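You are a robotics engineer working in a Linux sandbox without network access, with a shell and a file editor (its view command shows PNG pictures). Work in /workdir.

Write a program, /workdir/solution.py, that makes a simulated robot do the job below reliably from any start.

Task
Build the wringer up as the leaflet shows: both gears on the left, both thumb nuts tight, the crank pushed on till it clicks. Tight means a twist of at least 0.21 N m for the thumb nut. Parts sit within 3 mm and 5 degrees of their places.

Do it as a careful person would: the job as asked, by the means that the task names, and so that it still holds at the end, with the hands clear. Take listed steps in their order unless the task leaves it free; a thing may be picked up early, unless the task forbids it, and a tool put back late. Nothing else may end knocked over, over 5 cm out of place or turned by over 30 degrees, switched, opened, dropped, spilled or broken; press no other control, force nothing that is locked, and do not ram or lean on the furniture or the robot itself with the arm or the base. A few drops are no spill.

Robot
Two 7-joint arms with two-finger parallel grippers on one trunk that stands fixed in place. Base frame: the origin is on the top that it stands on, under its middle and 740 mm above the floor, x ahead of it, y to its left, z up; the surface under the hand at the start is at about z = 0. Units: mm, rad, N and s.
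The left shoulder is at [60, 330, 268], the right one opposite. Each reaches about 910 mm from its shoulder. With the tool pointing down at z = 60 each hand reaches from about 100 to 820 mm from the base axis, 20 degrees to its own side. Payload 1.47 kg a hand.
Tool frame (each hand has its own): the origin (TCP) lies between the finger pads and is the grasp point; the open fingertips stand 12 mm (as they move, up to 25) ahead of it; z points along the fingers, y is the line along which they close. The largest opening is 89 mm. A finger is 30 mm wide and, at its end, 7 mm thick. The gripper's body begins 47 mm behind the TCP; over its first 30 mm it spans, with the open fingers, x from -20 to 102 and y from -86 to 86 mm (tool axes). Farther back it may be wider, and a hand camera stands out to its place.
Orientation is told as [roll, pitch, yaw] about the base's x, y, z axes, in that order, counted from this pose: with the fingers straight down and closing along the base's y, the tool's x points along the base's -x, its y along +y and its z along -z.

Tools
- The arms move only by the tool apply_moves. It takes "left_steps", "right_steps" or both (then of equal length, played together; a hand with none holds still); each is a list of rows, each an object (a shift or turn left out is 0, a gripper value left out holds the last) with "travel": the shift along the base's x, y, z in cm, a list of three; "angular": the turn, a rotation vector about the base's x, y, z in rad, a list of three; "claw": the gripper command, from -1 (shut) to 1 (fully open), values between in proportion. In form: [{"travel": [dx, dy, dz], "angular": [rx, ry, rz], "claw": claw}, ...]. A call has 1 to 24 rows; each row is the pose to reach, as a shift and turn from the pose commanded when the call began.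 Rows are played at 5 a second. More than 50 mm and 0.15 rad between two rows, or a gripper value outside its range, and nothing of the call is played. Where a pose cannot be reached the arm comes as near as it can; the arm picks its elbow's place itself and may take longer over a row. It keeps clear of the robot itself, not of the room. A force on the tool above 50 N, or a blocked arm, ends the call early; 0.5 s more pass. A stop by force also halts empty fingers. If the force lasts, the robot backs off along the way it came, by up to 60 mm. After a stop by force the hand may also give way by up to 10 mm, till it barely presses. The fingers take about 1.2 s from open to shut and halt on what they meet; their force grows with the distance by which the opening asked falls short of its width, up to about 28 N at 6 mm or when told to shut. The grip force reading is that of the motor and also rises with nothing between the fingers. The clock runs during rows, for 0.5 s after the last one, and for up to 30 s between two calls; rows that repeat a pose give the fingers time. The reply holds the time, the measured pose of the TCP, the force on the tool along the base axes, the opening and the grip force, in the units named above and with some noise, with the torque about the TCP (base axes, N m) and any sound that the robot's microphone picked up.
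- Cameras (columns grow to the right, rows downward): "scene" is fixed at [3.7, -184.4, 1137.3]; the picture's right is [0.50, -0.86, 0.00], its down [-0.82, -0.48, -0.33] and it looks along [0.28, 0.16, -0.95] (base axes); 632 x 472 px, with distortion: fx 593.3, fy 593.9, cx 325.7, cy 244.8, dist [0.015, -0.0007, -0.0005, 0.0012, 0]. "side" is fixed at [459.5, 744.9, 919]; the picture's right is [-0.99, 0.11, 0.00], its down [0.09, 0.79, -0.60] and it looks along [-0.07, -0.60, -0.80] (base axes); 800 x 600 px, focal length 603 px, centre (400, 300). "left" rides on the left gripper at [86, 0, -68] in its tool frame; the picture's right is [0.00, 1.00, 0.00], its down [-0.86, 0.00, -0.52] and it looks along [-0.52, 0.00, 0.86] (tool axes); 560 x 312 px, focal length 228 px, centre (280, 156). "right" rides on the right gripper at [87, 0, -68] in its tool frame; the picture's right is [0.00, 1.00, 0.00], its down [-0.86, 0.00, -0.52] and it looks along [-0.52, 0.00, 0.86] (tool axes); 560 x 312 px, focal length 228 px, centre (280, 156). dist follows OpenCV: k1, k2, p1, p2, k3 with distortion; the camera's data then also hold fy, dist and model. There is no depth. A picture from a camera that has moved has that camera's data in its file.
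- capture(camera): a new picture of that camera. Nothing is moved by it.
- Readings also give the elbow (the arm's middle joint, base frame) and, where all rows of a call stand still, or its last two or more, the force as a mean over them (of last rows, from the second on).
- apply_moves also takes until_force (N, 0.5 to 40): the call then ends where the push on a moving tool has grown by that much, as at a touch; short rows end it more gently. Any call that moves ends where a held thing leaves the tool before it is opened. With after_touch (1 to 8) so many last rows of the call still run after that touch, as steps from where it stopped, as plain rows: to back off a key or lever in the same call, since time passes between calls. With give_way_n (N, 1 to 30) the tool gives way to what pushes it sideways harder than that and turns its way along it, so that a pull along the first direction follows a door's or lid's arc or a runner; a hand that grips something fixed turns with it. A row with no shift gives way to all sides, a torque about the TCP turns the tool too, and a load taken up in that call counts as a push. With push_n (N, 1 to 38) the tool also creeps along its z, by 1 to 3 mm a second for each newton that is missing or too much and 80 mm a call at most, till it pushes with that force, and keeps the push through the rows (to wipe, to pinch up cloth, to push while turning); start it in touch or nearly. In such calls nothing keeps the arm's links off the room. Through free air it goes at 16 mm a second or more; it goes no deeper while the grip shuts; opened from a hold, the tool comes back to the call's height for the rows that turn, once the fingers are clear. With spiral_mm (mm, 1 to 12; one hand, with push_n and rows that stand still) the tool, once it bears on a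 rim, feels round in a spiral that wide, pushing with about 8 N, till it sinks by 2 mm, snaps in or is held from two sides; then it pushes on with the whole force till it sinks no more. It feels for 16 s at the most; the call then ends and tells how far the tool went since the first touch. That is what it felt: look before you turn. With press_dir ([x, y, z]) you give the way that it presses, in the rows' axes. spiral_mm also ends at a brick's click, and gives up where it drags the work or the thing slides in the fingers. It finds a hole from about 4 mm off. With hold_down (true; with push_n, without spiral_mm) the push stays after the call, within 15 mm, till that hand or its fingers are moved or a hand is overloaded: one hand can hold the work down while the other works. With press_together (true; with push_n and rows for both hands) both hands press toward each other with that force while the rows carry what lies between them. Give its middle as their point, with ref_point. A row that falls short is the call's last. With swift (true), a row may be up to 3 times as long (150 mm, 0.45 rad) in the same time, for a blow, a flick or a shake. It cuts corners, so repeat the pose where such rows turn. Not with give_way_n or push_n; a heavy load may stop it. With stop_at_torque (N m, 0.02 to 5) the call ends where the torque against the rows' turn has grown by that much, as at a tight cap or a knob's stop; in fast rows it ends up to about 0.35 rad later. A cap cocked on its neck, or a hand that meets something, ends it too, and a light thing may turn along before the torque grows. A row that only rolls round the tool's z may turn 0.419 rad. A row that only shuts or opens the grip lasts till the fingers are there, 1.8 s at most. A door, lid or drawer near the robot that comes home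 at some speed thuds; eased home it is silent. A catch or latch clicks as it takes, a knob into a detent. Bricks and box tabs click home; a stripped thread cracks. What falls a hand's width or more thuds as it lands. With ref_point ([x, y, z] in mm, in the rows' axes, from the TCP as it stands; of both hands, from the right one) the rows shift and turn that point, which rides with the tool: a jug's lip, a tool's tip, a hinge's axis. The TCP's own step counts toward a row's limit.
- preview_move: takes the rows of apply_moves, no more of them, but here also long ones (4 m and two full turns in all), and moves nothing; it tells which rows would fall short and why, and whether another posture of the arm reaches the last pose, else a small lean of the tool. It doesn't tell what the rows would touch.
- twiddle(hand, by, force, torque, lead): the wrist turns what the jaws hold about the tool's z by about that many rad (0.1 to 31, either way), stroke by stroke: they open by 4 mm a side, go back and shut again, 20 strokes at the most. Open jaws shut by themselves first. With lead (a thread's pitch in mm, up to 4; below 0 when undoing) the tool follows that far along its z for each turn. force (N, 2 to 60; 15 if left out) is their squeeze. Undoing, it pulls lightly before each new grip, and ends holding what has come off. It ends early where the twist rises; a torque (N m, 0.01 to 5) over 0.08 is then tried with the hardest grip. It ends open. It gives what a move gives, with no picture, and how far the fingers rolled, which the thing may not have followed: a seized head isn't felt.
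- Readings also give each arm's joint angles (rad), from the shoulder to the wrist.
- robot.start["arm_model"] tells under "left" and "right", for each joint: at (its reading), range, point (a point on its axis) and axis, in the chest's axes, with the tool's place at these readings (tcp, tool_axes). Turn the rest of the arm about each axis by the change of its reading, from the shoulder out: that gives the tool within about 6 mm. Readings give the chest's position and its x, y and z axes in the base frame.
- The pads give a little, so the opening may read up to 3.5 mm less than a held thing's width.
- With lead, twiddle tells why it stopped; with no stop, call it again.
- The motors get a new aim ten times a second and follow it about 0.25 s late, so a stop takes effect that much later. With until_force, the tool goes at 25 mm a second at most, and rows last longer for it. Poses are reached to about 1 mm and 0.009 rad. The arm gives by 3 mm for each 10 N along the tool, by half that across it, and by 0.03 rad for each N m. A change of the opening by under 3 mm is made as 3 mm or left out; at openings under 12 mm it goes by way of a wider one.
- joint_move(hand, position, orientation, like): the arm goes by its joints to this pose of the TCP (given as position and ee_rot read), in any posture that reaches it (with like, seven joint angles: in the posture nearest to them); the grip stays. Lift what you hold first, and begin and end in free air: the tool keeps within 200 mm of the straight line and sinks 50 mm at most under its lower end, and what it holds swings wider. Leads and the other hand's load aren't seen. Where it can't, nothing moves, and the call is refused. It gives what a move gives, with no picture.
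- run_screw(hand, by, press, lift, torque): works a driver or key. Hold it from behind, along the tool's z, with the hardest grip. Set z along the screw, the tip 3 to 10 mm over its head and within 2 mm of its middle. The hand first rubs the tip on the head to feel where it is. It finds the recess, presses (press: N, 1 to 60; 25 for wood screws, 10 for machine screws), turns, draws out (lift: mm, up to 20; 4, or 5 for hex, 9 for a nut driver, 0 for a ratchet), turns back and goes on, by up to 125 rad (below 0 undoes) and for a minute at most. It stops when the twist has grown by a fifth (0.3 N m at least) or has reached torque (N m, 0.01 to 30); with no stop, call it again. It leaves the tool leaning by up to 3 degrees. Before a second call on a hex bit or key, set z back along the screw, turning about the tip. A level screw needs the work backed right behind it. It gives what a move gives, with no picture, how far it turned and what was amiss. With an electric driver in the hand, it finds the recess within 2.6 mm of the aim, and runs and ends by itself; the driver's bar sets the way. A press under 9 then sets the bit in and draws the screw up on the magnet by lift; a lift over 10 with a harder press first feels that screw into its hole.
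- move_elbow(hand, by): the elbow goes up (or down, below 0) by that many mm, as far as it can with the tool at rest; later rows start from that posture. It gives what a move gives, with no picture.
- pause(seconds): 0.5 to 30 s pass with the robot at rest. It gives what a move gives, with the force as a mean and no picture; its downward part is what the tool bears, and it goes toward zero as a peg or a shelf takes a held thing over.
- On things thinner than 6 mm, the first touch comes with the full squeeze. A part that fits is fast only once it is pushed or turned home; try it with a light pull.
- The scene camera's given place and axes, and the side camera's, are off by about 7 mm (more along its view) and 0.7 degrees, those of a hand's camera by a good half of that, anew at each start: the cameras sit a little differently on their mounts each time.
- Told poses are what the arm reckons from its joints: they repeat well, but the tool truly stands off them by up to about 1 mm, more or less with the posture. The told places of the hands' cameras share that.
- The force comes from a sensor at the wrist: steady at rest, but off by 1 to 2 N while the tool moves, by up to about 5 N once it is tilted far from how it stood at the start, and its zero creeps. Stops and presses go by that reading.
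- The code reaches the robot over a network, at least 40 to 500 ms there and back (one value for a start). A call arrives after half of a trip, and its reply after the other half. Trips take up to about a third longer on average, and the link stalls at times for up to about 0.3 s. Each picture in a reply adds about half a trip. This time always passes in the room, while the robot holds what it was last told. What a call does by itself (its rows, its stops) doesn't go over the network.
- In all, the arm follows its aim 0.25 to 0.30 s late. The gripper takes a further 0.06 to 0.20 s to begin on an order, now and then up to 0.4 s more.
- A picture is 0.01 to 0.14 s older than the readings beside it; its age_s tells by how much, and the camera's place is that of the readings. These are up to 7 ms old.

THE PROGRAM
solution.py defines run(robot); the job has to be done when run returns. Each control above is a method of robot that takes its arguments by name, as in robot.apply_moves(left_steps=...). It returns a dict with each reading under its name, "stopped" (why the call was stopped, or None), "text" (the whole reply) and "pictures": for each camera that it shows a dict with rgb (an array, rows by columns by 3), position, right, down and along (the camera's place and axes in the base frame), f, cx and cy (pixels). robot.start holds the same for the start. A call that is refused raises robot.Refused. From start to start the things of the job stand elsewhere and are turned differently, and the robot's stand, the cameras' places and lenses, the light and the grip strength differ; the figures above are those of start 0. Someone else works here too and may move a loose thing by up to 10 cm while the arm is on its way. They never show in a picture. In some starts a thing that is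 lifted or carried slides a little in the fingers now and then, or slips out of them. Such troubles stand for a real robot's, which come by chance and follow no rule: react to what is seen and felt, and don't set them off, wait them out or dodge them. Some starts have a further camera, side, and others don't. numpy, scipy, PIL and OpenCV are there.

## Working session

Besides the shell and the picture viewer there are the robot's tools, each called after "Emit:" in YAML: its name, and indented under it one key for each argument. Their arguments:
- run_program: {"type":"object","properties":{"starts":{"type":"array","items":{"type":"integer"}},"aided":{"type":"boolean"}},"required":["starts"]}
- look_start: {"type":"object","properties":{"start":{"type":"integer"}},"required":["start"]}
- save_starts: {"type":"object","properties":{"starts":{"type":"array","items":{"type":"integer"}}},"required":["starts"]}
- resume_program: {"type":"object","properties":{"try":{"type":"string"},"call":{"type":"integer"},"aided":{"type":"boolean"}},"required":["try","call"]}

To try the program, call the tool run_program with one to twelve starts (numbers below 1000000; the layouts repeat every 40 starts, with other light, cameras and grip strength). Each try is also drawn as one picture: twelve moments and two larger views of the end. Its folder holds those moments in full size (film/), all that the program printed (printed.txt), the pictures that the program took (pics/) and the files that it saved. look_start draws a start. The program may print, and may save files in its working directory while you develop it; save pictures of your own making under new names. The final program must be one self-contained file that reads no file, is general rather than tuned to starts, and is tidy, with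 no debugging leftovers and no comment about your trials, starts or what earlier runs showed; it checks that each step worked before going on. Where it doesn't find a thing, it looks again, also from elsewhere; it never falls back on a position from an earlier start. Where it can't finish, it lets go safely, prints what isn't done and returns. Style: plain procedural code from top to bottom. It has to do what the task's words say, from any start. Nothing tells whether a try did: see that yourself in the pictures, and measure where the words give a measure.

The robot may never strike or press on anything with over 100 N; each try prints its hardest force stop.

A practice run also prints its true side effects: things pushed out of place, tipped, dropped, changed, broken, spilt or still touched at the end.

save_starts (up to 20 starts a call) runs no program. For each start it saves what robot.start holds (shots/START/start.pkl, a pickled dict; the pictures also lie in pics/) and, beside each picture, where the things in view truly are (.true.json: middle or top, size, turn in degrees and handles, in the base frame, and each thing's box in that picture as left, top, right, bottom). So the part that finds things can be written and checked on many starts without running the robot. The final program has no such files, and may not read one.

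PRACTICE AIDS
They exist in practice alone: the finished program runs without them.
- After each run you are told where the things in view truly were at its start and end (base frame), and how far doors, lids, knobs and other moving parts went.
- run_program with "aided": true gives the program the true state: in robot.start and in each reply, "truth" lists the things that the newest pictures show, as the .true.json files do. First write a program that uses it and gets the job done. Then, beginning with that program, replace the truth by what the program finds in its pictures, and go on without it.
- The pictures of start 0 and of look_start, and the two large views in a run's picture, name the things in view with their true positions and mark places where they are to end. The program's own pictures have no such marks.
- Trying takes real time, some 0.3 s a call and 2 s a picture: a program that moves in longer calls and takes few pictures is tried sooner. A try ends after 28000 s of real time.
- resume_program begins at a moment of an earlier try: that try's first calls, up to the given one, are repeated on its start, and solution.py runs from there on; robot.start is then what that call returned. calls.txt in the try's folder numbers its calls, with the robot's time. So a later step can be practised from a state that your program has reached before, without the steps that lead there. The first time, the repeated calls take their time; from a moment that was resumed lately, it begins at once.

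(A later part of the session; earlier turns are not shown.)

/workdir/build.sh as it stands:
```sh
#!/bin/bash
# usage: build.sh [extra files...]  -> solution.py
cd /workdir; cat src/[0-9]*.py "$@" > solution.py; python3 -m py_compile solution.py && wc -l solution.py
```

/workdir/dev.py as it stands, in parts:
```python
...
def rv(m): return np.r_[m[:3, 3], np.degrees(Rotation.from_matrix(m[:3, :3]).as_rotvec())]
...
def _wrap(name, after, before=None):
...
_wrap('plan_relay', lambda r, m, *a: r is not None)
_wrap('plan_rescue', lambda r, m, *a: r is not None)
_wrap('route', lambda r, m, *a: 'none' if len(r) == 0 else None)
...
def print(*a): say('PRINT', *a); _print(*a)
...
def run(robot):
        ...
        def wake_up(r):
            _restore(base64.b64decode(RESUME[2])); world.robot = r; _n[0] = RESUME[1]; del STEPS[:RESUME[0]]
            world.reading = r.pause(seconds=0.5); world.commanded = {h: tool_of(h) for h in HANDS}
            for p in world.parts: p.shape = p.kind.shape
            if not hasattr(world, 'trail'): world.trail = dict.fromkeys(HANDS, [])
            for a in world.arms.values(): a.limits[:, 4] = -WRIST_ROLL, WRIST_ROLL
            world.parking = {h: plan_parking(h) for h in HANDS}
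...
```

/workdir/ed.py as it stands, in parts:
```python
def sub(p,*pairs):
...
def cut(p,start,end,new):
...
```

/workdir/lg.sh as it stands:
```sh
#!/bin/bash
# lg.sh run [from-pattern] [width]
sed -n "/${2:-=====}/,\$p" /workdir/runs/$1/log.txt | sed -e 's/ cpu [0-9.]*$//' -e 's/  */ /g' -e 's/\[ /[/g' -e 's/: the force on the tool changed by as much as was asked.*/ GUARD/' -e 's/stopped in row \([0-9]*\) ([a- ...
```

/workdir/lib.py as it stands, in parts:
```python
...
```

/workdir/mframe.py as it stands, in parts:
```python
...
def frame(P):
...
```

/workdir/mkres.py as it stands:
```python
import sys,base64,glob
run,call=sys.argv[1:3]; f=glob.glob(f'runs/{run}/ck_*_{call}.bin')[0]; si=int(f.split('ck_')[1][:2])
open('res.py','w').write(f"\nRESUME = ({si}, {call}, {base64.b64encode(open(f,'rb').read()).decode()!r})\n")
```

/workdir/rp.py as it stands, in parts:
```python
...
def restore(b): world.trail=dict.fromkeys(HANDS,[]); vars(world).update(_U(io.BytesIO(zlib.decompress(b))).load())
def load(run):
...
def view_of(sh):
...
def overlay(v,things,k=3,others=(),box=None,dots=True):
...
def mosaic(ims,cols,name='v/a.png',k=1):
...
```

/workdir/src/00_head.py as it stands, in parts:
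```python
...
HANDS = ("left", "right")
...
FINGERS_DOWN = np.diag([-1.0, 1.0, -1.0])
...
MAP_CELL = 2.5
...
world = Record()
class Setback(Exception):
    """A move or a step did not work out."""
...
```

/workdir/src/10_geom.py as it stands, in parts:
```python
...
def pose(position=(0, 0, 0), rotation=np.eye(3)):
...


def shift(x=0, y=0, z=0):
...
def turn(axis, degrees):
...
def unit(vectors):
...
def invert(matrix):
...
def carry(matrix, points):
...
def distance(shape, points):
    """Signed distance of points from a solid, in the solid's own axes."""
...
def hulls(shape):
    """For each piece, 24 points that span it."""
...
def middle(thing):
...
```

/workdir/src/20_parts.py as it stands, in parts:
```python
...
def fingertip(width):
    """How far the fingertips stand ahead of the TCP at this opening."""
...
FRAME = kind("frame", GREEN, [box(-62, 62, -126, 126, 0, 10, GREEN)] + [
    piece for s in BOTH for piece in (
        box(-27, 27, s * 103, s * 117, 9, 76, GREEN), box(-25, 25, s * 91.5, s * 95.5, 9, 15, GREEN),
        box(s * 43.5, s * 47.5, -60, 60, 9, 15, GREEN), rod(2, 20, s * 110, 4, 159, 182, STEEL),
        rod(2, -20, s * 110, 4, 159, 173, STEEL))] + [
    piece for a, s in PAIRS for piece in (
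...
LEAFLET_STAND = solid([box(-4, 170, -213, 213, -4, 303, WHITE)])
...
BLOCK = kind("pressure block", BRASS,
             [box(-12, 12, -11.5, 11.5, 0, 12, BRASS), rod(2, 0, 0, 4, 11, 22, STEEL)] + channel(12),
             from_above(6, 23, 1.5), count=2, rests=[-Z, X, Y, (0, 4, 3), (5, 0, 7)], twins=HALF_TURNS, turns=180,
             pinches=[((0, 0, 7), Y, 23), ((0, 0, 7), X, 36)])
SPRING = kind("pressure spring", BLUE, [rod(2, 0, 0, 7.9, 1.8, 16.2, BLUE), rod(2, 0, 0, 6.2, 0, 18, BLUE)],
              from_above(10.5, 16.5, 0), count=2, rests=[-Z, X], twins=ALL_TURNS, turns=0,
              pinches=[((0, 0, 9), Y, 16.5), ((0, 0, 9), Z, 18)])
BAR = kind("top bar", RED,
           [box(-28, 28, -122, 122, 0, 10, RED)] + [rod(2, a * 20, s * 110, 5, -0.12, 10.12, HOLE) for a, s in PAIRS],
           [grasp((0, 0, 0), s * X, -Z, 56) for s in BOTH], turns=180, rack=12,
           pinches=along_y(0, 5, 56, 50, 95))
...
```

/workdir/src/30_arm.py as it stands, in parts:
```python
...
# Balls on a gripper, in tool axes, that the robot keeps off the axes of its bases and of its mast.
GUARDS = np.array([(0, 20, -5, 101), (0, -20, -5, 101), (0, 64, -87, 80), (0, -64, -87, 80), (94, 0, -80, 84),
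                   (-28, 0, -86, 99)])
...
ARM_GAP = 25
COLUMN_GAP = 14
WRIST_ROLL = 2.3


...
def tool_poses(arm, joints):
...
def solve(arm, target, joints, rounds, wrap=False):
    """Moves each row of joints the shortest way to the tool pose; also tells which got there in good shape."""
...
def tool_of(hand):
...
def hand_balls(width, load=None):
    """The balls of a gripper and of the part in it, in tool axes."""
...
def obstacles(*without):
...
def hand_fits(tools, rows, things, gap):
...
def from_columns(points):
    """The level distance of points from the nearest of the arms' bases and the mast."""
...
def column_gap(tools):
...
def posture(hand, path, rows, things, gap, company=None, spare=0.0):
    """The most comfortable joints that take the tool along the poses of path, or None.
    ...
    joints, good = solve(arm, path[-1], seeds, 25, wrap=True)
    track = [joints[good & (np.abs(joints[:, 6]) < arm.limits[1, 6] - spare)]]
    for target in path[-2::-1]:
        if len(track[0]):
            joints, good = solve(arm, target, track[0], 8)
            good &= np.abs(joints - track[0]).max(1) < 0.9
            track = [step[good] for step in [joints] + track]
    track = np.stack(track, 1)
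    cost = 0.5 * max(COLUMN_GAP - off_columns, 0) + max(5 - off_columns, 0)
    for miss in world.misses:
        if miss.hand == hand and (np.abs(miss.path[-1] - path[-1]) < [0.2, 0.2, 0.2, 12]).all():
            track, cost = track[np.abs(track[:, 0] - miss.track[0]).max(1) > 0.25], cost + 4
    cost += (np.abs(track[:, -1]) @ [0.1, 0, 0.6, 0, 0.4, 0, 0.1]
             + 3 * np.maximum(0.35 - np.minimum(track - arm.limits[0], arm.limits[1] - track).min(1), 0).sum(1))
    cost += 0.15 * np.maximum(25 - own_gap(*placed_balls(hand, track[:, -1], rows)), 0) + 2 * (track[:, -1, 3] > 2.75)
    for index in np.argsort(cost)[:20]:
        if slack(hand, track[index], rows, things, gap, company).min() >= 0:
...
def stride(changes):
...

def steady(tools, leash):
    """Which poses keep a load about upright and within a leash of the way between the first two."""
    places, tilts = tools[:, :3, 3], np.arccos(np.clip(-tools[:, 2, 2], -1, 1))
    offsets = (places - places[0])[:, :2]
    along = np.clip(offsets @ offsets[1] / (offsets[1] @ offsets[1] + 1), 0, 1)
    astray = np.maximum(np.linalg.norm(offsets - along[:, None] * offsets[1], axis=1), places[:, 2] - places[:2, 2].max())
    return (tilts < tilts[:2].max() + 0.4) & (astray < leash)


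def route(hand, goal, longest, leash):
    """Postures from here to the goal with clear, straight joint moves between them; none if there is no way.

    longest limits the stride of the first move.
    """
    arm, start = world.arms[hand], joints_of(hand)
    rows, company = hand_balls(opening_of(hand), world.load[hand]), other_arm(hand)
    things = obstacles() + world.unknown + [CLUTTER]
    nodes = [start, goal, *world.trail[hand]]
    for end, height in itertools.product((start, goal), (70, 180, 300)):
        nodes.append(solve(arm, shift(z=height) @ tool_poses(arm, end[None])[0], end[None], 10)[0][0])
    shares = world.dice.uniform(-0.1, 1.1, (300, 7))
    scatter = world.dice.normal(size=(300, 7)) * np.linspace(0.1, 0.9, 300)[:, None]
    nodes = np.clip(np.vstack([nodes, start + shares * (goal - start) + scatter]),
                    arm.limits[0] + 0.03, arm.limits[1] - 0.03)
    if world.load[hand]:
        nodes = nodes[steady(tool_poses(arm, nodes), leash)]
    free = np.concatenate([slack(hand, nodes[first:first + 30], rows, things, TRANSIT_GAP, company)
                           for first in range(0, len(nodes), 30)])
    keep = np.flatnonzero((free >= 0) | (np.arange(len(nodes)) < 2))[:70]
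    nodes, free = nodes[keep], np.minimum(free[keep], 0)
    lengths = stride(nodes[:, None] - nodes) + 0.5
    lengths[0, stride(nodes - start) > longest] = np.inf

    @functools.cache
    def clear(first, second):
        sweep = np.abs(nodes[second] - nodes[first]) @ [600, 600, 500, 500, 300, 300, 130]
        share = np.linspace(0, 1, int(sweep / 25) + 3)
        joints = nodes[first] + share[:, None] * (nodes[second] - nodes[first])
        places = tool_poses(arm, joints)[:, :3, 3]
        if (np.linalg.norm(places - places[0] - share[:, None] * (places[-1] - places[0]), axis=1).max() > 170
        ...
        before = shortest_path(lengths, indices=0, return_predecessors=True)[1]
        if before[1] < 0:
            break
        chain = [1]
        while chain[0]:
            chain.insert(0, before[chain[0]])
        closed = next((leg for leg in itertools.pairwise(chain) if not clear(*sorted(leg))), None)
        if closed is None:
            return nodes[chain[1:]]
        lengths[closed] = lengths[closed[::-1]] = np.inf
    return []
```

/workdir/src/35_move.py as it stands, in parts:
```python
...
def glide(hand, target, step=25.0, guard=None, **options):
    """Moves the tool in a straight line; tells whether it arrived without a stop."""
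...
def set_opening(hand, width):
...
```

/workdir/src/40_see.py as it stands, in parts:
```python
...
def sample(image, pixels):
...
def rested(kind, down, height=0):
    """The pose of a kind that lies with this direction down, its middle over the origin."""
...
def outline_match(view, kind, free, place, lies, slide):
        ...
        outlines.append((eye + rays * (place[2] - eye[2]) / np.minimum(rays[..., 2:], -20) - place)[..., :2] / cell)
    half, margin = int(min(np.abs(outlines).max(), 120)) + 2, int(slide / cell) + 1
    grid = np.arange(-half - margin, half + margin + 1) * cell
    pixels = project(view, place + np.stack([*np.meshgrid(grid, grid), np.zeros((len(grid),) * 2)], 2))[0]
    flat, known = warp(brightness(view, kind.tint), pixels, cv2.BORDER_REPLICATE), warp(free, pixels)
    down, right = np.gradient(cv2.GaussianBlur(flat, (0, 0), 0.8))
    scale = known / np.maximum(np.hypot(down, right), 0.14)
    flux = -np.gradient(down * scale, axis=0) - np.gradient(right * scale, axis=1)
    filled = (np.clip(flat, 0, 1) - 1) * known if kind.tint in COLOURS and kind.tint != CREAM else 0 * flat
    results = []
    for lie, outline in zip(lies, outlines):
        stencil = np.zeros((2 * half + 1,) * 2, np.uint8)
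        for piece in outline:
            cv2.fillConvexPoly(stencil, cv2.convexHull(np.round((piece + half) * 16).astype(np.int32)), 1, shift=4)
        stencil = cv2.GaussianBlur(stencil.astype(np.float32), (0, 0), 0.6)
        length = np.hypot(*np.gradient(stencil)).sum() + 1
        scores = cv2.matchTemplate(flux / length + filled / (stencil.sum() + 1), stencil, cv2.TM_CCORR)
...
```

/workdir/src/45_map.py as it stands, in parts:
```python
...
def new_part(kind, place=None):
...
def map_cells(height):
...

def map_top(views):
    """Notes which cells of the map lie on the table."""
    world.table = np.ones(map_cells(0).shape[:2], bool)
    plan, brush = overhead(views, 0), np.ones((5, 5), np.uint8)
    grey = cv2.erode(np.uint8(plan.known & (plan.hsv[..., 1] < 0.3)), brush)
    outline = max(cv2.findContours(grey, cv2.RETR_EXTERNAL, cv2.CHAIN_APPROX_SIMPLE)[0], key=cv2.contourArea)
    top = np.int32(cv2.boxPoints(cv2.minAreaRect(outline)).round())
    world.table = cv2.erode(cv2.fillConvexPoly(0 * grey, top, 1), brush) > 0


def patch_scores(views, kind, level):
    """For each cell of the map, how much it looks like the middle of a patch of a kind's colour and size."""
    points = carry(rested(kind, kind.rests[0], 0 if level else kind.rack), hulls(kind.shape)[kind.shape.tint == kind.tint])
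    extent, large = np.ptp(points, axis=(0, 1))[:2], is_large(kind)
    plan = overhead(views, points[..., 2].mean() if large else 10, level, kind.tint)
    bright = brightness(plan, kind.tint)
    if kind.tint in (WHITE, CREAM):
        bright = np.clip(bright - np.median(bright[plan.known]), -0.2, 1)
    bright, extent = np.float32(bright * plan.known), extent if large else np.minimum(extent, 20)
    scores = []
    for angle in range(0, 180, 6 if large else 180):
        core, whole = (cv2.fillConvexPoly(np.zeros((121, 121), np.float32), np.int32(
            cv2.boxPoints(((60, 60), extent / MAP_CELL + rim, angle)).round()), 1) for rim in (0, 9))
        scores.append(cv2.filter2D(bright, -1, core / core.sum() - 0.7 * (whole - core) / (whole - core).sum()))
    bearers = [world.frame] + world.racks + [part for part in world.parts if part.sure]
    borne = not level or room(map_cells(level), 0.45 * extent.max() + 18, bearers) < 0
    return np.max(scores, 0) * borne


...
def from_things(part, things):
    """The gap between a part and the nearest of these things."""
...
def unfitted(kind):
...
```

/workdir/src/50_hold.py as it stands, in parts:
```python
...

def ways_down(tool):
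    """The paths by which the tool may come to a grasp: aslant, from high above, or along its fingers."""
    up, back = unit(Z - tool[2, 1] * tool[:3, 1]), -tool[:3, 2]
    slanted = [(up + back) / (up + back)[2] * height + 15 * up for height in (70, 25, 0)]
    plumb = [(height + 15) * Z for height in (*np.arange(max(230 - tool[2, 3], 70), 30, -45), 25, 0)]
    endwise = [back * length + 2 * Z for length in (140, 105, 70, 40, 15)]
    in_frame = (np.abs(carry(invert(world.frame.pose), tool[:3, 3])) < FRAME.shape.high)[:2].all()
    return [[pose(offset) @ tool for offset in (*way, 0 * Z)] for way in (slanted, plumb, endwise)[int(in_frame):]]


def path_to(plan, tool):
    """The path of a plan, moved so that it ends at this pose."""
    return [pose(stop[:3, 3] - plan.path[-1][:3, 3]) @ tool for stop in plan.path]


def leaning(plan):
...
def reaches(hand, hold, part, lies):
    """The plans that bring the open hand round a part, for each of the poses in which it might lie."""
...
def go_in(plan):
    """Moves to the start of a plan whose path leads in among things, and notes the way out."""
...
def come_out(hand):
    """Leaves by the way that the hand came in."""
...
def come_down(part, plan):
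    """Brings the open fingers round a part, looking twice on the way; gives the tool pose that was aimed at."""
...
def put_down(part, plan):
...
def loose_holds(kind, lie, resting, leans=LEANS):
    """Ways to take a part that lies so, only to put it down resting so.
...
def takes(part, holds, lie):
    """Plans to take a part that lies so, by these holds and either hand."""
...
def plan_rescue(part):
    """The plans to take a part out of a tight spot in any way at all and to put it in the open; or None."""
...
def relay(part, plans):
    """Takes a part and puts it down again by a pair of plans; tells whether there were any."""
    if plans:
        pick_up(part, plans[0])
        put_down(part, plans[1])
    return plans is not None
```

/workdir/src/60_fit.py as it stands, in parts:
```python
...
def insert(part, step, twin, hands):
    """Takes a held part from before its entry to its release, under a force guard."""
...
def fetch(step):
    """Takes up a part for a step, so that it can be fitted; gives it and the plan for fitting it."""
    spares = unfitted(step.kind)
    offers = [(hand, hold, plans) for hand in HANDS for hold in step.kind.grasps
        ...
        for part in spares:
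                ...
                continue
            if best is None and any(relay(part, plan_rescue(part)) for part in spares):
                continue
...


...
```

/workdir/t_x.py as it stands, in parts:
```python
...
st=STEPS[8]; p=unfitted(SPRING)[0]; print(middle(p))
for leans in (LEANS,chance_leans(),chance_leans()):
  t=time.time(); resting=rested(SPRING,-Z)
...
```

Emit:
run_program:
  starts: [27]

```text
start 27: the program ran to its end; ended at 119 s after 101 calls; force stops 0; side effects: none; picture: runs/025_start27/film.png
truly, at the start (base frame, mm): drip pan middle [282.0, -102.0, 10.0], turned -178.0 degrees; bearing fork middle [124.0, 194.0, 25.0], turned 63.0 degrees; bearing fork middle [306.0, -312.0, 25.0], turned -3.0 degrees; driven roller middle [199.0, 411.0, 30.0], turned -180.0 degrees; top roller middle [273.0, 419.0, 30.0], turned -180.0 degrees; pressure block middle [167.0, -295.0, 11.0], turned -152.0 degrees; pressure block middle [190.0, -354.0, 11.0], turned 145.0 degrees; pressure spring middle [184.0, 16.0, 9.0], turned -39.0 degrees; pressure spring middle [69.0, -247.0, 9.0], turned 123.0 degrees; top bar middle [480.0, -235.0, 17.0], turned -90.0 degrees; feed board middle [330.0, 422.0, 14.0], turned -90.0 degrees; feed board middle [442.0, 432.0, 16.0], turned -85.0 degrees; thumb nut middle [352.0, -185.0, 7.0], turned -3.0 degrees; thumb nut middle [263.0, -262.0, 7.0], turned 104.0 degrees; crank handle middle [559.0, 462.0, 12.0], turned -18.0 degrees; leaflet middle [602.0, 157.0, 133.0], turned -91.0 degrees
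truly, at the end (base frame, mm): drip pan middle [282.0, -102.0, 10.0], turned -178.0 degrees; bearing fork middle [124.0, 194.0, 25.0], turned 63.0 degrees; bearing fork middle [306.0, -312.0, 25.0], turned -3.0 degrees; driven roller middle [199.0, 411.0, 30.0], turned -180.0 degrees; top roller middle [273.0, 419.0, 30.0], turned -180.0 degrees; pressure block middle [167.0, -295.0, 11.0], turned -152.0 degrees; pressure block middle [190.0, -354.0, 11.0], turned 145.0 degrees; pressure spring middle [184.0, 16.0, 9.0], turned -39.0 degrees; pressure spring middle [69.0, -247.0, 9.0], turned 123.0 degrees; top bar middle [480.0, -235.0, 17.0], turned -90.0 degrees; feed board middle [330.0, 422.0, 14.0], turned -90.0 degrees; feed board middle [442.0, 432.0, 16.0], turned -85.0 degrees; thumb nut middle [352.0, -185.0, 7.0], turned -3.0 degrees; thumb nut middle [263.0, -262.0, 7.0], turned 104.0 degrees; crank handle middle [559.0, 462.0, 12.0], turned -18.0 degrees; leaflet middle [602.0, 157.0, 133.0], turned -91.0 degrees
left lean 25 cam -0.9 w 0 [(30, np.float64(121.0), -14.7, "robot's body"), (45, np.float64(121.0), -14.7, "robot's body"), (60, np.float64(126.0), -9.7, 'he other arm'), (80, np.float64(126.0), -9.7, 'he other arm')]
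left lean 25 cam -0.9 w 30 [(30, np.float64(121.0), -14.7, "robot's body"), (45, np.float64(121.0), -14.7, "robot's body"), (60, np.float64(126.0), -9.7, 'he other arm'), (80, np.float64(126.0), -9.7, 'he other arm')]
left lean 45 cam -0.7 w 0 [(30, np.float64(88.5), -5.7, "robot's body"), (45, np.float64(98.5), 4.3, "robot's body"), (60, np.float64(98.5), 3.0, "robot's body"), (80, np.float64(98.5), 2.7, "robot's body")]
left lean 45 cam -0.7 w 30 [(30, np.float64(88.5), -5.7, "robot's body"), (45, np.float64(101.0), 6.8, "robot's body"), (60, np.float64(101.0), 5.4, "robot's body"), (80, np.float64(101.0), 5.1, "robot's body")]
left lean 62 cam -0.5 w 0 [(30, np.float64(98.5), 10.5, "robot's body"), (45, np.float64(101.0), 8.6, "robot's body"), (60, np.float64(101.0), 6.4, "robot's body"), (80, np.float64(101.0), 6.0, "robot's body")]
left lean 62 cam -0.5 w 30 [(30, np.float64(98.5), 10.5, "robot's body"), (45, np.float64(101.0), 8.6, "robot's body"), (60, np.float64(101.0), 6.4, "robot's body"), (80, np.float64(101.0), 6.0, "robot's body")]
left lean 0 cam 1.0 w 0 [(30, np.float64(116.0), -11.3, "robot's body"), (45, np.float64(116.0), -11.3, "robot's body"), (60, np.float64(118.5), -8.8, "robot's body"), (80, np.float64(121.0), -6.3, 'he other arm')]
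left lean 0 cam 1.0 w 30 [(30, np.float64(116.0), -11.3, "robot's body"), (45, np.float64(116.0), -11.3, "robot's body"), (60, np.float64(118.5), -8.8, "robot's body"), (80, np.float64(121.0), -6.3, 'he other arm')]
right lean 25 cam -0.9 w 30 [(30, np.float64(126.0), -9.7, "robot's body"), (45, np.float64(126.0), -9.7, "robot's body"), (60, np.float64(126.0), -9.7, "robot's body"), (80, np.float64(126.0), -9.7, "robot's body")]
right lean 45 cam -0.7 w 30 [(30, np.float64(93.5), -0.7, "robot's body"), (45, np.float64(103.5), 9.3, "robot's body"), (60, np.float64(103.5), 7.9, "robot's body"), (80, np.float64(103.5), 7.6, "robot's body")]
right lean 62 cam -0.5 w 30 [(30, np.float64(101.0), 12.8, "robot's body"), (45, np.float64(103.5), 11.0, "robot's body"), (60, np.float64(103.5), 8.8, "robot's body"), (80, np.float64(103.5), 8.5, "robot's body")]
20 0.04 0.4
20 0.04 0.1
40 0.07 0.5
40 0.08 0.2
80 0.15 1.3
80 0.15 1.3
160 0.29 1.4
160 0.29 0.6
320 0.71 1.2
320 0.7 1.9
```

```bash
cd /workdir; cat > e.py <<'E'
from ed import *
cut('30','GUARDS = np.array','PARKED','''GUARDS = np.array([(15, 0, 25, 87), (-15, 0, 25, 87), (0, 41, -36, 80), (0, -41, -36, 80), (0, 64, -87, 80),
                   (0, -64, -87, 80), (94, 0, -80, 82), (-28, 0, -86, 99)])
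''')
sub('30',' + max(5 - off_columns, 0)',' + max(-off_columns, 0)')
E
PYTHONPATH=. python3 e.py; sed -i 's/for leans in (LEANS,chance_leans(),chance_leans())/for leans in (LEANS,)/' t_x.py; cat >> t_x.py <<'E'
out=pickle.load(open('runs/025_start27/out.pkl','rb'))
print(np.array([column_gap(o[2][None])[0] for o in out]).reshape(-1,4))
E
python3 t_x.py
```

```text
[  69.2  -246.09    9.01]
25 17.00991988182068
  left 8.3 1.5 52 32.5 [72.53 48.09 25.1   9.15  1.6   1.26] [  80.59 -239.51   29.6 ] [ 176.13 -184.34  117.8 ]
  left 9.1 1.5 42 27.5 [56.86 36.71 17.92  5.11  0.93  2.83] [  78.9  -240.49   30.95] [ 160.03 -193.64  136.99]
  left 10.7 1.5 42 27.5 [56.86 36.71 17.92  5.11  0.93 -0.71] [  78.9  -240.49   30.95] [ 160.03 -193.64  136.99]
  left 13.7 0.0 50 24.5 [64.79 41.37 19.57  4.82 -1.18 -0.37] [  75.68 -242.35   29.94] [ 168.55 -188.72  121.93]
  left 12.3 1.5 42 32.5 [39.95 45.14 25.49  8.05 -1.15 -2.45] [  74.8  -236.39   30.95] [ 121.63 -155.25  136.99]
  left 12.4 1.5 42 32.5 [39.95 45.14 25.49  8.05 -1.15 -2.38] [  74.8  -236.39   30.95] [ 121.63 -155.25  136.99]
  right 14.9 1.5 62 24.5 [86.46 58.52 32.28 13.74  3.14  0.61] [  82.44 -238.45   27.42] [ 189.49 -176.63   95.15]
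  left 15.3 1.5 52 32.5 [39.72 39.79 34.3  13.51  0.37 -3.76] [  75.78 -234.7    29.6 ] [ 130.93 -139.15  117.8 ]
[[-12.56 -12.56  -7.56  -7.56]
 [-12.56 -12.56  -7.56  -7.56]
 [-10.08  -9.54 -14.66 -16.96]
 [-10.08  -7.27 -12.24 -14.46]
 [ -7.31 -11.22 -14.66 -15.29]
 [ -7.31 -11.22 -14.66 -15.29]
 [-11.17 -11.17  -8.67  -6.17]
 [-11.17 -11.17  -8.67  -6.17]
 [ -7.52  -7.52  -7.52  -7.52]
 [ -6.1   -4.96  -9.78 -11.93]
 [ -5.11  -8.82 -12.15 -12.76]]
```

```bash
cd /workdir; cat > e.py <<'E'
from ed import *
cut('30','def steady','def route','''def steady(tools, leash):
    """Which poses keep a load about upright and within a leash of the way between the first two."""
    places, tilts = tools[:, :3, 3], np.arccos(np.clip(-tools[:, 2, 2], -1, 1))
    offsets = (places - places[0])[:, :2]
    along = np.clip(offsets @ offsets[1] / (offsets[1] @ offsets[1] + 1), 0, 1)
    astray = np.linalg.norm(offsets - along[:, None] * offsets[1], axis=1)
    return (tilts < tilts[:2].max() + 0.4) & (np.maximum(astray, places[:, 2] - places[:2, 2].max()) < leash)


def detours(arm, start, goal):
    """Postures that hold the tool beside the frame, turned as on the way from one posture to another."""
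    found = []
    for share, (x, y) in itertools.product((0.25, 0.75), itertools.product((-135, 0, 135), (-175, 0, 175))):
        joints = (start + share * (goal - start))[None]
        tool = tool_poses(arm, joints)[0]
        tool[:3, 3] = carry(world.frame.pose, np.array([x, y, max(tool[2, 3], 140)]))
        joints, good = solve(arm, tool, joints, 15)
        found += list(joints[good])
    return np.reshape(found, (-1, 7))


def carries(arm, nodes):
    """For joint moves between each two postures: how far the tool goes, and how far of that over hazards."""
    joints = nodes[:, None] + np.linspace(0, 1, 9)[:, None, None, None] * (nodes - nodes[:, None])
    places = np.array([tool_poses(arm, stage.reshape(-1, 7))[:, :3, 3] for stage in joints])
    below = ((places[1:] + places[:-1]) / 2 - map_cells(0)[0, 0]) / MAP_CELL
    steps = np.linalg.norm(np.diff(places, axis=0), axis=2)
    return np.sum([steps, steps * sample(world.hazards, below[..., 1::-1])], 1).reshape(2, len(nodes), -1)


''')
sub('30','''    longest limits the stride of the first move.
''','''    longest limits the stride of the first move. A load is carried in short moves, and round the hazards.
''','''        nodes = nodes[steady(tool_poses(arm, nodes), leash)]
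''','''        nodes = np.insert(nodes[steady(tool_poses(arm, nodes), leash)], 2, detours(arm, start, goal), 0)
''','''    lengths = stride(nodes[:, None] - nodes) + 0.5
''','''    carried, risked = carries(arm, nodes) if world.load[hand] else np.zeros((2, len(nodes), len(nodes)))
    lengths = stride(nodes[:, None] - nodes) + 0.5 + carried / 500 + risked / 35
''','''            return nodes[chain[1:]]
''','''            return np.vstack([np.linspace(*nodes[[first, second]], int(carried[first, second] / CARRY_STEP) + 2)[1:]
                              for first, second in itertools.pairwise(chain)])
''','COLUMN_GAP = 14\n','COLUMN_GAP = 14\nCARRY_STEP = 70\n')
sub('45','''def patch_scores''','''def map_hazards():
    """Notes over which cells a dropped part may fall off the table, or end where the fingers can't get at it."""
    cells = map_cells(0)
    over_pan = (np.abs(carry(invert(world.frame.pose), cells))[..., :2] < (70, 95)).all(2)
    at_leaflet = distance(LEAFLET_STAND, carry(invert(world.leaflet.pose), cells.reshape(-1, 3))) < 25
    hazards = ~world.table | over_pan | at_leaflet.reshape(over_pan.shape) | (from_columns(cells) < 100)
    world.hazards = cv2.GaussianBlur(np.float32(hazards), (0, 0), 25 / MAP_CELL)


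def patch_scores''','''    map_top(views)
''','''    map_top(views)
    map_hazards()
''')
sub('50','''        put_down(part, plans[1])
    return plans is not None
''','''        put_down(part, plans[1])
    return plans is not None


def presses(part):
    """Ways to set the shut fingertips, or their lower corner, just over the top of a part."""
    points = carry(part.pose, hulls(part.shape).reshape(-1, 3))
    top = pose(points[points[:, 2] > points[:, 2].max() - 1.5].mean(0) + 4 * Z)
    for lean, heading in itertools.product((0, 20, -20, 40, -40, 55, 68), range(0, 360, 20)):
        tips = top @ turn(Z, heading) @ turn(Y, lean) @ pose(rotation=FINGERS_DOWN)
        yield Record(pose=invert(part.pose) @ tips @ shift(15.5 * np.sign(lean), 0, -fingertip(0)), width=0)


def slides(part):
    """The poses to which a part can slide along the ground, those with most room to take it first."""
    things, ends = obstacles(part) + world.racks + world.unknown, []
    holds = list(loose_holds(part.kind, part.pose, rested(part.kind, -part.pose[2, :3])))
    touching = min(from_things(part, things), 0) - 1
    for heading, length in itertools.product(range(0, 360, 30), (20, 40, 70)):
        lies = [pose(turn(Z, heading)[:3, 0] * far) @ part.pose for far in range(10, length + 1, 10)]
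        if all(from_things(new_part(part.kind, lie), things) > touching for lie in lies):
            ends.append((length / 40 - sum(column_gap((lies[-1] @ hold.pose)[None])[0] > 0 and hand_fits(
                [lies[-1] @ hold.pose], hand_balls(hold.width + 14), things, 1) for hold in holds), lies[-1]))
    return [lie for _, lie in sorted(ends, key=lambda end: end[0])]


def drag(part):
    """Draws a part that can't be taken into more room, under the shut fingertips; tells whether it could."""
    plans = sorted(itertools.islice(takes(part, presses(part), part.pose), 14), key=lambda plan: plan.cost)
    for lie, plan in itertools.product(slides(part)[:8] if plans else [], plans):
        if reaches(plan.hand, plan.hold, part, [lie]):
            hand, travel = plan.hand, (lie - part.pose)[:3, 3]
            set_opening(hand, 0)
            go_in(plan)
            glide(hand, shift(z=-14) @ come_down(part, plan), 2, guard=4)
            glide(hand, shift(z=-1.5) @ world.commanded[hand])
            glide(hand, pose(travel) @ world.commanded[hand], 4, guard=18)
            glide(hand, shift(z=5) @ tool_of(hand))
            part.pose, part.sure = lie, False
            come_out(hand)
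            return True
    return False
''')
sub('60','any(relay(part, plan_rescue(part)) for part in spares)','any(relay(part, plan_rescue(part)) or drag(part) for part in spares)')
sub('40','filled = (np.clip(flat, 0, 1) - 1) * known if kind.tint','filled = (np.clip(flat, 0, 1) - 0.5) * known - 0.5 if kind.tint')
sub('dev.py',"            if not hasattr(world, 'trail')","            map_hazards()\n            if not hasattr(world, 'trail')","_wrap('plan_rescue'","_wrap('drag', lambda r, m, p: f'{r} {p.kind.name} from {m} to {middle(p)}', lambda p: middle(p))\n_wrap('plan_rescue'")
E
PYTHONPATH=. python3 e.py; cat > t_x.py <<'E'
from rp import *
def study(run,ck,n):
    shots,marks=load(run); m=[m for m in marks if m[1]>=n][0]; restore(open(f'runs/{run}/{ck}','rb').read()); world.reading=[s for s in shots if s[0]<=n][-1][3]; map_hazards()
    return shots,marks
for run,n,kind in (('024_start60',643,BAR),('024_start91',443,BLOCK),('021_start71',None,SPRING)):
    shots,marks=load(run); ms=[m for m in marks if m[0]=='find_again']; restore(ms[-1][2]); world.reading=shots[-1][3]; map_hazards()
    p=[p for p in unfitted(kind)][0]; p.sure=True; print(run,rv(invert(world.frame.pose)@p.pose),[q.sure for q in unfitted(kind)])
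    t=time.time(); plans = sorted(itertools.islice(takes(p, presses(p), p.pose), 14), key=lambda plan: plan.cost); print(len(plans),time.time()-t,[(q.hand[0],round(q.cost,1),round(leaning(q)/.04)) for q in plans])
    t=time.time(); sl=slides(p); print(time.time()-t,[(l-p.pose)[:2,3].round().tolist() for l in sl[:8]])
    for lie, plan in itertools.product(sl[:8], plans):
        if reaches(plan.hand, plan.hold, p, [lie]):
            print('go',(lie-p.pose)[:2,3],plan.cost); p.pose=lie; t=time.time(); print(plan_rescue(p) is not None,time.time()-t); break
E
python3 t_x.py
```

```text
024_start60 [177.28 -54.03   0.21  -0.06   0.09   3.75] [True]
14 0.28303074836730957 [('l', np.float64(0.1), 0), ('l', np.float64(0.1), 0), ('l', np.float64(0.2), 0), ('l', np.float64(0.2), 0), ('l', np.float64(0.2), 0), ('r', np.float64(0.3), 0), ('l', np.float64(0.3), 0), ('r', np.float64(0.3), 0), ('r', np.float64(0.3), 0), ('r', np.float64(0.3), 0), ('l', np.float64(0.3), 0), ('r', np.float64(0.5), 0), ('r', np.float64(0.7), 0), ('r', np.float64(1.1), 0)]
2.722572088241577 [[-35.0, -61.0], [-35.0, 61.0], [-40.0, 0.0], [-35.0, -20.0], [-35.0, 20.0], [-61.0, -35.0], [-61.0, 35.0], [-20.0, 35.0]]
go [-35.   -60.62] 0.12445804581053163
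True 6.849075794219971
024_start91 [ -6.67  66.98  33.29 -21.03 145.72   4.9 ] [True]
0 1.455108642578125 []
0.4883992671966553 [[0.0, -70.0], [0.0, -40.0], [0.0, -20.0], [10.0, -17.0], [20.0, 0.0], [-10.0, -17.0], [17.0, -10.0], [20.0, -35.0]]
021_start71 [-6.14 73.51 21.28  6.5  25.1  14.86] [True]
0 1.518667221069336 []
1.6436312198638916 [[0.0, -70.0], [0.0, -40.0], [20.0, -35.0], [-20.0, -35.0], [0.0, -20.0], [20.0, 0.0], [-20.0, 0.0], [-17.0, -10.0]]
```

```bash
cd /workdir; cat > e.py <<'E'
from ed import *
cut('50','def presses','def slides','''def presses(part):
    """Ways to set the shut fingertips, or their lowest edge, just over the top of a part."""
    points = carry(part.pose, hulls(part.shape).reshape(-1, 3))
    top = pose(points[points[:, 2] > points[:, 2].max() - 1.5].mean(0) + 4 * Z)
    for lean, roll, heading in itertools.product((0, 25, 45, 58, 70, 80), (0, 90, 270, 180), range(0, 360, 20)):
        tips = top @ turn(Z, heading) @ turn(Y, lean) @ pose(rotation=FINGERS_DOWN) @ turn(Z, roll)
        tool = tips @ shift(*np.sign(tips[2, :2].round(3)) * (15.5, 7.5), -fingertip(0))
        if lean or not roll:
            yield Record(pose=invert(part.pose) @ tool, width=-6)


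''')
E
PYTHONPATH=. python3 e.py; python3 t_x.py
```

```text
024_start60 [177.28 -54.03   0.21  -0.06   0.09   3.75] [True]
14 0.274066686630249 [('l', np.float64(0.1), 0), ('l', np.float64(0.1), 0), ('l', np.float64(0.2), 0), ('l', np.float64(0.2), 0), ('l', np.float64(0.2), 0), ('r', np.float64(0.3), 0), ('l', np.float64(0.3), 0), ('r', np.float64(0.3), 0), ('r', np.float64(0.3), 0), ('r', np.float64(0.3), 0), ('l', np.float64(0.3), 0), ('r', np.float64(0.5), 0), ('r', np.float64(0.7), 0), ('r', np.float64(1.1), 0)]
2.7169575691223145 [[-35.0, -61.0], [-35.0, 61.0], [-40.0, 0.0], [-35.0, -20.0], [-35.0, 20.0], [-61.0, -35.0], [-61.0, 35.0], [-20.0, 35.0]]
go [-35.   -60.62] 0.12445804581053133
True 6.903197526931763
024_start91 [ -6.67  66.98  33.29 -21.03 145.72   4.9 ] [True]
0 5.825883150100708 []
0.4540896415710449 [[0.0, -70.0], [0.0, -40.0], [0.0, -20.0], [10.0, -17.0], [20.0, 0.0], [-10.0, -17.0], [17.0, -10.0], [20.0, -35.0]]
021_start71 [-6.14 73.51 21.28  6.5  25.1  14.86] [True]
4 7.347424268722534 [('l', np.float64(8.8), 70), ('l', np.float64(8.9), 70), ('l', np.float64(13.9), 58), ('l', np.float64(14.0), 58)]
1.3559162616729736 [[0.0, -70.0], [0.0, -40.0], [20.0, -35.0], [-20.0, -35.0], [0.0, -20.0], [20.0, 0.0], [-20.0, 0.0], [-17.0, -10.0]]
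go [-20.   -34.64] 13.896337726768708
True 3.068154811859131
```

```bash
cd /workdir; cat > t_y.py <<'E'
from rp import *
run,kind='024_start91',BLOCK
shots,marks=load(run); ms=[m for m in marks if m[0]=='find_again']; restore(ms[-1][2]); world.reading=shots[-1][3]; map_hazards()
p=unfitted(kind)[0]; p.sure=True; things=obstacles(p)+world.racks+world.unknown; rows=hand_balls(0); print(world.frame.pose[:3,3])
for h in presses(p):
    tool=p.pose@h.pose
    if hand_fits([tool],rows,things,-1.5):
        ways=[hand_fits(w,rows,things,-1.5) for w in ways_down(tool)]
        print(rv(invert(world.frame.pose)@tool)[:3],tool[:3,2],tool[:3,0],ways,[bool(posture(hd,[tool],rows,things,-1.5)) for hd in HANDS],column_gap(tool[None]))
ims=[overlay(view_of(s),[p],k=3,others=obstacles(p),box=(560,400)) for s in shots[-4:]]; mosaic(ims,2)
E
python3 t_y.py
```

```text
[341.37  50.11  -0.15]
[24.44 71.38 66.25] [-0.85 -0.   -0.53] [ 0.  1. -0.] [np.False_, np.True_] [True, True] [257.5]
[23.45 65.7  66.25] [-0.8   0.29 -0.53] [0.34 0.94 0.  ] [np.False_, np.True_] [True, True] [261.61]
[24.44 71.38 66.25] [-0.85 -0.   -0.53] [-0. -1.  0.] [np.False_, np.True_] [True, True] [257.5]
[23.45 65.7  66.25] [-0.8   0.29 -0.53] [-0.34 -0.94 -0.  ] [np.False_, np.True_] [True, True] [261.61]
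[28.07 71.38 62.37] [-0.94 -0.   -0.34] [ 0.  1. -0.] [np.False_, np.False_] [False, False] [258.57]
[23.35 58.37 62.39] [-0.72  0.6  -0.34] [0.64 0.77 0.  ] [np.False_, np.True_] [True, True] [265.79]
[26.86 64.46 62.38] [-0.88  0.32 -0.34] [0.34 0.94 0.  ] [np.False_, np.False_] [False, False] [262.87]
[28.07 71.38 62.37] [-0.94 -0.   -0.34] [-0. -1.  0.] [np.False_, np.False_] [False, False] [258.57]
[26.86 64.46 62.38] [-0.88  0.32 -0.34] [-0.34 -0.94 -0.  ] [np.False_, np.False_] [False, False] [262.87]
[30.42 71.38 58.62] [-0.98 -0.   -0.17] [ 0.  1. -0.] [np.False_, np.False_] [False, False] [259.56]
[-14.76  71.32  58.71] [ 0.98  0.   -0.17] [-0. -1.  0.] [np.False_, np.True_] [True, True] [157.19]
[-13.38  63.6   58.71] [ 0.93  0.34 -0.17] [ 0.34 -0.94  0.  ] [np.False_, np.False_] [False, False] [164.34]
[25.15 56.86 58.64] [-0.75  0.63 -0.17] [0.64 0.77 0.  ] [np.False_, np.False_] [False, False] [267.]
[29.07 63.66 58.63] [-0.93  0.34 -0.17] [0.34 0.94 0.  ] [np.False_, np.False_] [False, False] [264.04]
[30.42 71.38 58.62] [-0.98 -0.   -0.17] [-0. -1.  0.] [np.False_, np.False_] [False, False] [259.56]
[-14.76  71.32  58.71] [ 0.98  0.   -0.17] [ 0.  1. -0.] [np.False_, np.True_] [True, True] [137.85]
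[-13.38  63.6   58.71] [ 0.93  0.34 -0.17] [-0.34  0.94 -0.  ] [np.False_, np.False_] [False, False] [141.86]
[29.07 63.66 58.63] [-0.93  0.34 -0.17] [-0.34 -0.94 -0.  ] [np.False_, np.False_] [False, False] [264.04]
```

View /workdir/v/a.png

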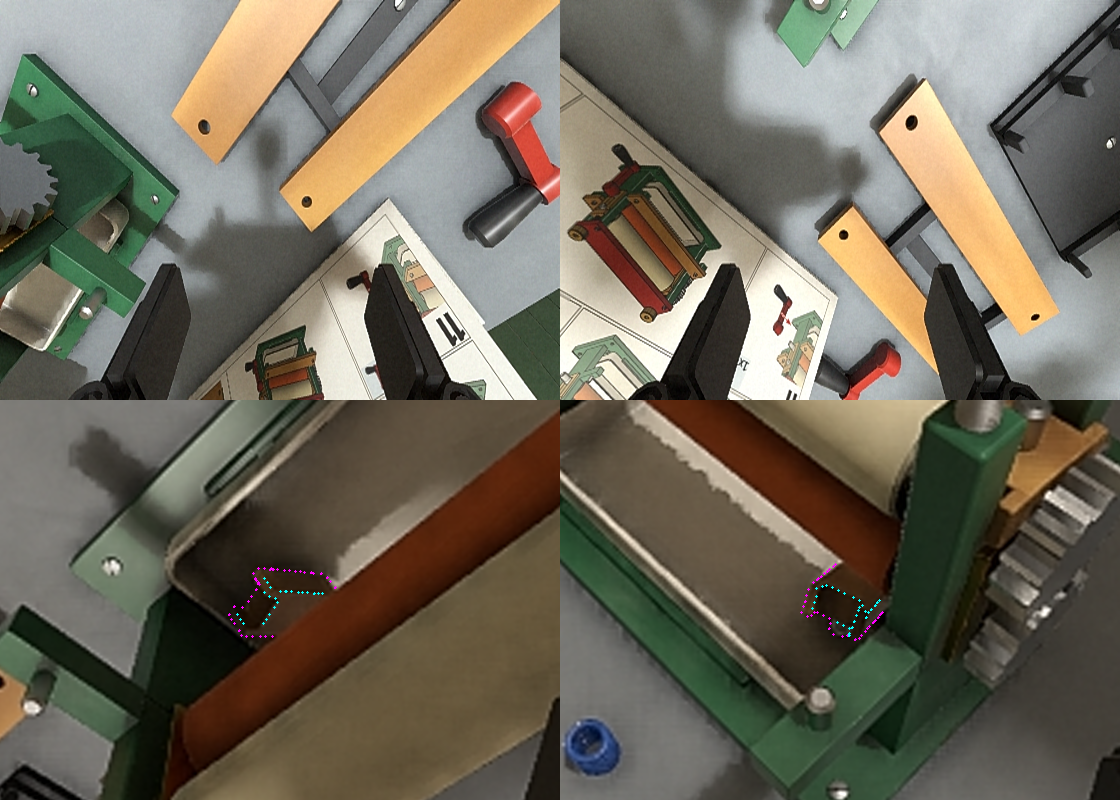

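```bash
cd /workdir; cat > e.py <<'E'
from ed import *
cut('50','def ways_down','def path_to','''def ways_down(tool):
    """The paths by which the tool may come to a grasp: aslant, from high above, or along its fingers."""
    up, back = unit(Z - tool[2, 1] * tool[:3, 1]), -tool[:3, 2]
    in_frame = (np.abs(carry(invert(world.frame.pose), tool[:3, 3])) < FRAME.shape.high)[:2].all()
    slanted = [(up + back) / (up + back)[2] * height + 15 * up for height in (70, 25, 0)]
    plumb = [(height + 15) * Z for height in (*np.arange(max(230 - tool[2, 3], 70), 30, -45), 25, 0)]
    endwise = [back * length + 2 * Z for length in ((90, 65, 40, 15) if in_frame else (130, 100, 70, 40, 15))]
    return [[pose(offset) @ tool for offset in (*way, 0 * Z)] for way in (slanted, plumb, endwise)[int(in_frame):]]


''')
E
PYTHONPATH=. python3 e.py; python3 t_x.py; ./lg.sh 024_start91 "===== right pressure block" 200 | head -24
```

```text
024_start60 [177.28 -54.03   0.21  -0.06   0.09   3.75] [True]
14 0.25625181198120117 [('l', np.float64(0.1), 0), ('l', np.float64(0.1), 0), ('l', np.float64(0.2), 0), ('l', np.float64(0.2), 0), ('l', np.float64(0.2), 0), ('r', np.float64(0.3), 0), ('l', np.float64(0.3), 0), ('r', np.float64(0.3), 0), ('r', np.float64(0.3), 0), ('r', np.float64(0.3), 0), ('l', np.float64(0.3), 0), ('r', np.float64(0.5), 0), ('r', np.float64(0.7), 0), ('r', np.float64(1.1), 0)]
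2.5744922161102295 [[-35.0, -61.0], [-35.0, 61.0], [-40.0, 0.0], [-35.0, -20.0], [-35.0, 20.0], [-61.0, -35.0], [-61.0, 35.0], [-20.0, 35.0]]
go [-35.   -60.62] 0.12445804581053133
True 6.312064170837402
024_start91 [ -6.67  66.98  33.29 -21.03 145.72   4.9 ] [True]
0 6.257340908050537 []
0.40204286575317383 [[0.0, -70.0], [0.0, -40.0], [0.0, -20.0], [10.0, -17.0], [20.0, 0.0], [-10.0, -17.0], [17.0, -10.0], [20.0, -35.0]]
021_start71 [-6.14 73.51 21.28  6.5  25.1  14.86] [True]
4 9.926450729370117 [('l', np.float64(8.8), 70), ('l', np.float64(8.9), 70), ('l', np.float64(13.9), 58), ('l', np.float64(13.9), 58)]
1.527721643447876 [[0.0, -70.0], [0.0, -40.0], [20.0, -35.0], [-20.0, -35.0], [0.0, -20.0], [20.0, 0.0], [-20.0, 0.0], [-17.0, -10.0]]
go [-20.   -34.64] 13.881652990532587
True 3.573753833770752
[402 759] ===== right pressure block
[402 759] plan_relay False
[402 759] plan_rescue False
[402 759] PRINT right pressure block: no way was found to bring the right pressure block to its place
[402 759] ===== right pressure block
[411 780] identify 1 views at [442.5 87.6 0. ]: pressure spring 0.93 [443.7 86.3 9. ] up [-0. 0. 1.]
[416 790] identify 2 views at [442.5 87.6 0. ]: pressure spring 0.93 [443.5 87. 9.2] up [-0. 0. 1.]
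[430 817] identify 1 views at [367.5 365.1 0. ]: bearing fork 0.30 [389.3 336.2 18. ] up [-1. 0. 0.]
[436 837] identify 1 views at [352.5 110.1 12. ]: pressure block 0.64 [340.9 119. 23.3] up [-0.6 -0. -0.8]
[440 847] identify 2 views at [352.5 110.1 12. ]: pressure block 0.73 [339. 119.9 20.4] up [-0.5 0. -0.9]
[443 855] identify 3 views at [352.5 110.1 12. ]: pressure block 0.74 [342. 117.3 23.6] up [-0.6 -0. -0.8]
[443 855] find_again pressure block
[443 855] plan_relay False
[443 855] plan_rescue False
[443 855] PRINT right pressure block: no way was found to bring the right pressure block to its place
[443 855] ===== right pressure block
[451 881] identify 1 views at [442.5 87.6 0. ]: pressure spring 0.93 [443.8 85.9 9. ] up [-0. 0. 1.]
[456 891] identify 2 views at [442.5 87.6 0. ]: pressure spring 0.94 [443.5 86.8 9.2] up [-0. 0. 1.]
[470 916] identify 1 views at [367.5 377.6 0. ]: thumb nut 0.39 [384.1 370.2 13.7] up [-1. -0. 0.]
[475 925] identify 2 views at [367.5 377.6 0. ]: pressure block 0.32 [377. 347.3 11.7] up [0. -1. -0.]
[478 933] identify 3 views at [367.5 377.6 0. ]: pressure block 0.35 [387.8 354.9 11.9] up [-0. -1. 0.]
[482 954] identify 1 views at [332.5 112.6 12. ]: pressure block 0.87 [343.9 117.9 23. ] up [0. -0. 1.]
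[485 962] identify 2 views at [332.5 112.6 12. ]: pressure block 0.87 [340.8 118.8 23.4] up [-0.6 -0. -0.8]
[485 962] find_again pressure block
```

```bash
cd /workdir; cat > t_y.py <<'E'
from rp import *
run,kind='024_start91',BLOCK
shots,marks=load(run); ms=[m for m in marks if m[0]=='find_again']; restore(ms[-1][2]); world.reading=shots[-1][3]; map_hazards()
p=unfitted(kind)[0]; p.sure=True; things=obstacles(p)+world.racks+world.unknown; rows=hand_balls(0); print(world.frame.pose[:3,3])
for h in presses(p):
    tool=p.pose@h.pose
    if hand_fits([tool],rows,things,-1.5) and hand_fits(ways_down(tool)[1],rows,things,-1.5):
        print(tool[:3,2],tool[:3,0],[[int(bool(posture(hd,[pose(-L*tool[:3,2])@tool,tool],rows,things,-1.5))) for L in (15,40,65,90)] for hd in HANDS])
E
python3 t_y.py
```

```text
[341.37  50.11  -0.15]
[-0.85 -0.   -0.53] [ 0.  1. -0.] [[0, 0, 0, 0], [0, 0, 0, 0]]
[-0.8   0.29 -0.53] [0.34 0.94 0.  ] [[1, 1, 0, 0], [1, 1, 0, 0]]
[-0.85 -0.   -0.53] [-0. -1.  0.] [[0, 0, 0, 0], [0, 0, 0, 0]]
[-0.8   0.29 -0.53] [-0.34 -0.94 -0.  ] [[1, 1, 0, 0], [1, 1, 0, 0]]
[-0.72  0.6  -0.34] [0.64 0.77 0.  ] [[1, 1, 0, 0], [1, 1, 0, 0]]
[-0.88  0.32 -0.34] [0.34 0.94 0.  ] [[0, 0, 0, 0], [0, 0, 0, 0]]
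[-0.88  0.32 -0.34] [-0.34 -0.94 -0.  ] [[0, 0, 0, 0], [0, 0, 0, 0]]
[ 0.98  0.   -0.17] [-0. -1.  0.] [[1, 0, 0, 0], [0, 0, 0, 0]]
[ 0.93  0.34 -0.17] [ 0.34 -0.94  0.  ] [[0, 0, 0, 0], [0, 0, 0, 0]]
[-0.75  0.63 -0.17] [0.64 0.77 0.  ] [[0, 0, 0, 0], [0, 0, 0, 0]]
[ 0.98  0.   -0.17] [ 0.  1. -0.] [[1, 0, 0, 0], [0, 0, 0, 0]]
[ 0.93  0.34 -0.17] [-0.34  0.94 -0.  ] [[0, 0, 0, 0], [0, 0, 0, 0]]
```

```bash
cd /workdir; sed -i 's/@ tool, width=-6)/@ tool, width=0)/' src/50_hold.py; python3 t_x.py | cut -c1-200; python3 mkres.py 024_start67 449; cat > stop.py <<'E'
_c2, _count = complete, [0]
def complete(step):
    _c2(step); _count[0] += 1
    if _count[0] >= STOP_AFTER: raise Setback('test over')
E
echo "STOP_AFTER = 3" >> res.py; ./build.sh dev.py stop.py res.py
```

```text
024_start60 [177.28 -54.03   0.21  -0.06   0.09   3.75] [True]
14 0.22047924995422363 [('l', np.float64(0.1), 0), ('l', np.float64(0.1), 0), ('l', np.float64(0.2), 0), ('l', np.float64(0.2), 0), ('l', np.float64(0.2), 0), ('r', np.float64(0.3), 0), ('l', np.float
2.42187762260437 [[-35.0, -61.0], [-35.0, 61.0], [-40.0, 0.0], [-35.0, -20.0], [-35.0, 20.0], [-61.0, -35.0], [-61.0, 35.0], [-20.0, 35.0]]
go [-35.   -60.62] 0.12445804581053133
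True 6.471900939941406
024_start91 [ -6.67  66.98  33.29 -21.03 145.72   4.9 ] [True]
0 4.3068108558654785 []
0.4380016326904297 [[0.0, -70.0], [0.0, -40.0], [0.0, -20.0], [10.0, -17.0], [20.0, 0.0], [-10.0, -17.0], [17.0, -10.0], [20.0, -35.0]]
021_start71 [-6.14 73.51 21.28  6.5  25.1  14.86] [True]
2 6.798658847808838 [('l', np.float64(13.8), 70), ('l', np.float64(13.9), 70)]
1.2933852672576904 [[0.0, -70.0], [0.0, -40.0], [20.0, -35.0], [-20.0, -35.0], [0.0, -20.0], [20.0, 0.0], [-20.0, 0.0], [-17.0, -10.0]]
go [-20.   0.] 13.826338296570169
False 10.858182907104492
2273 solution.py
```

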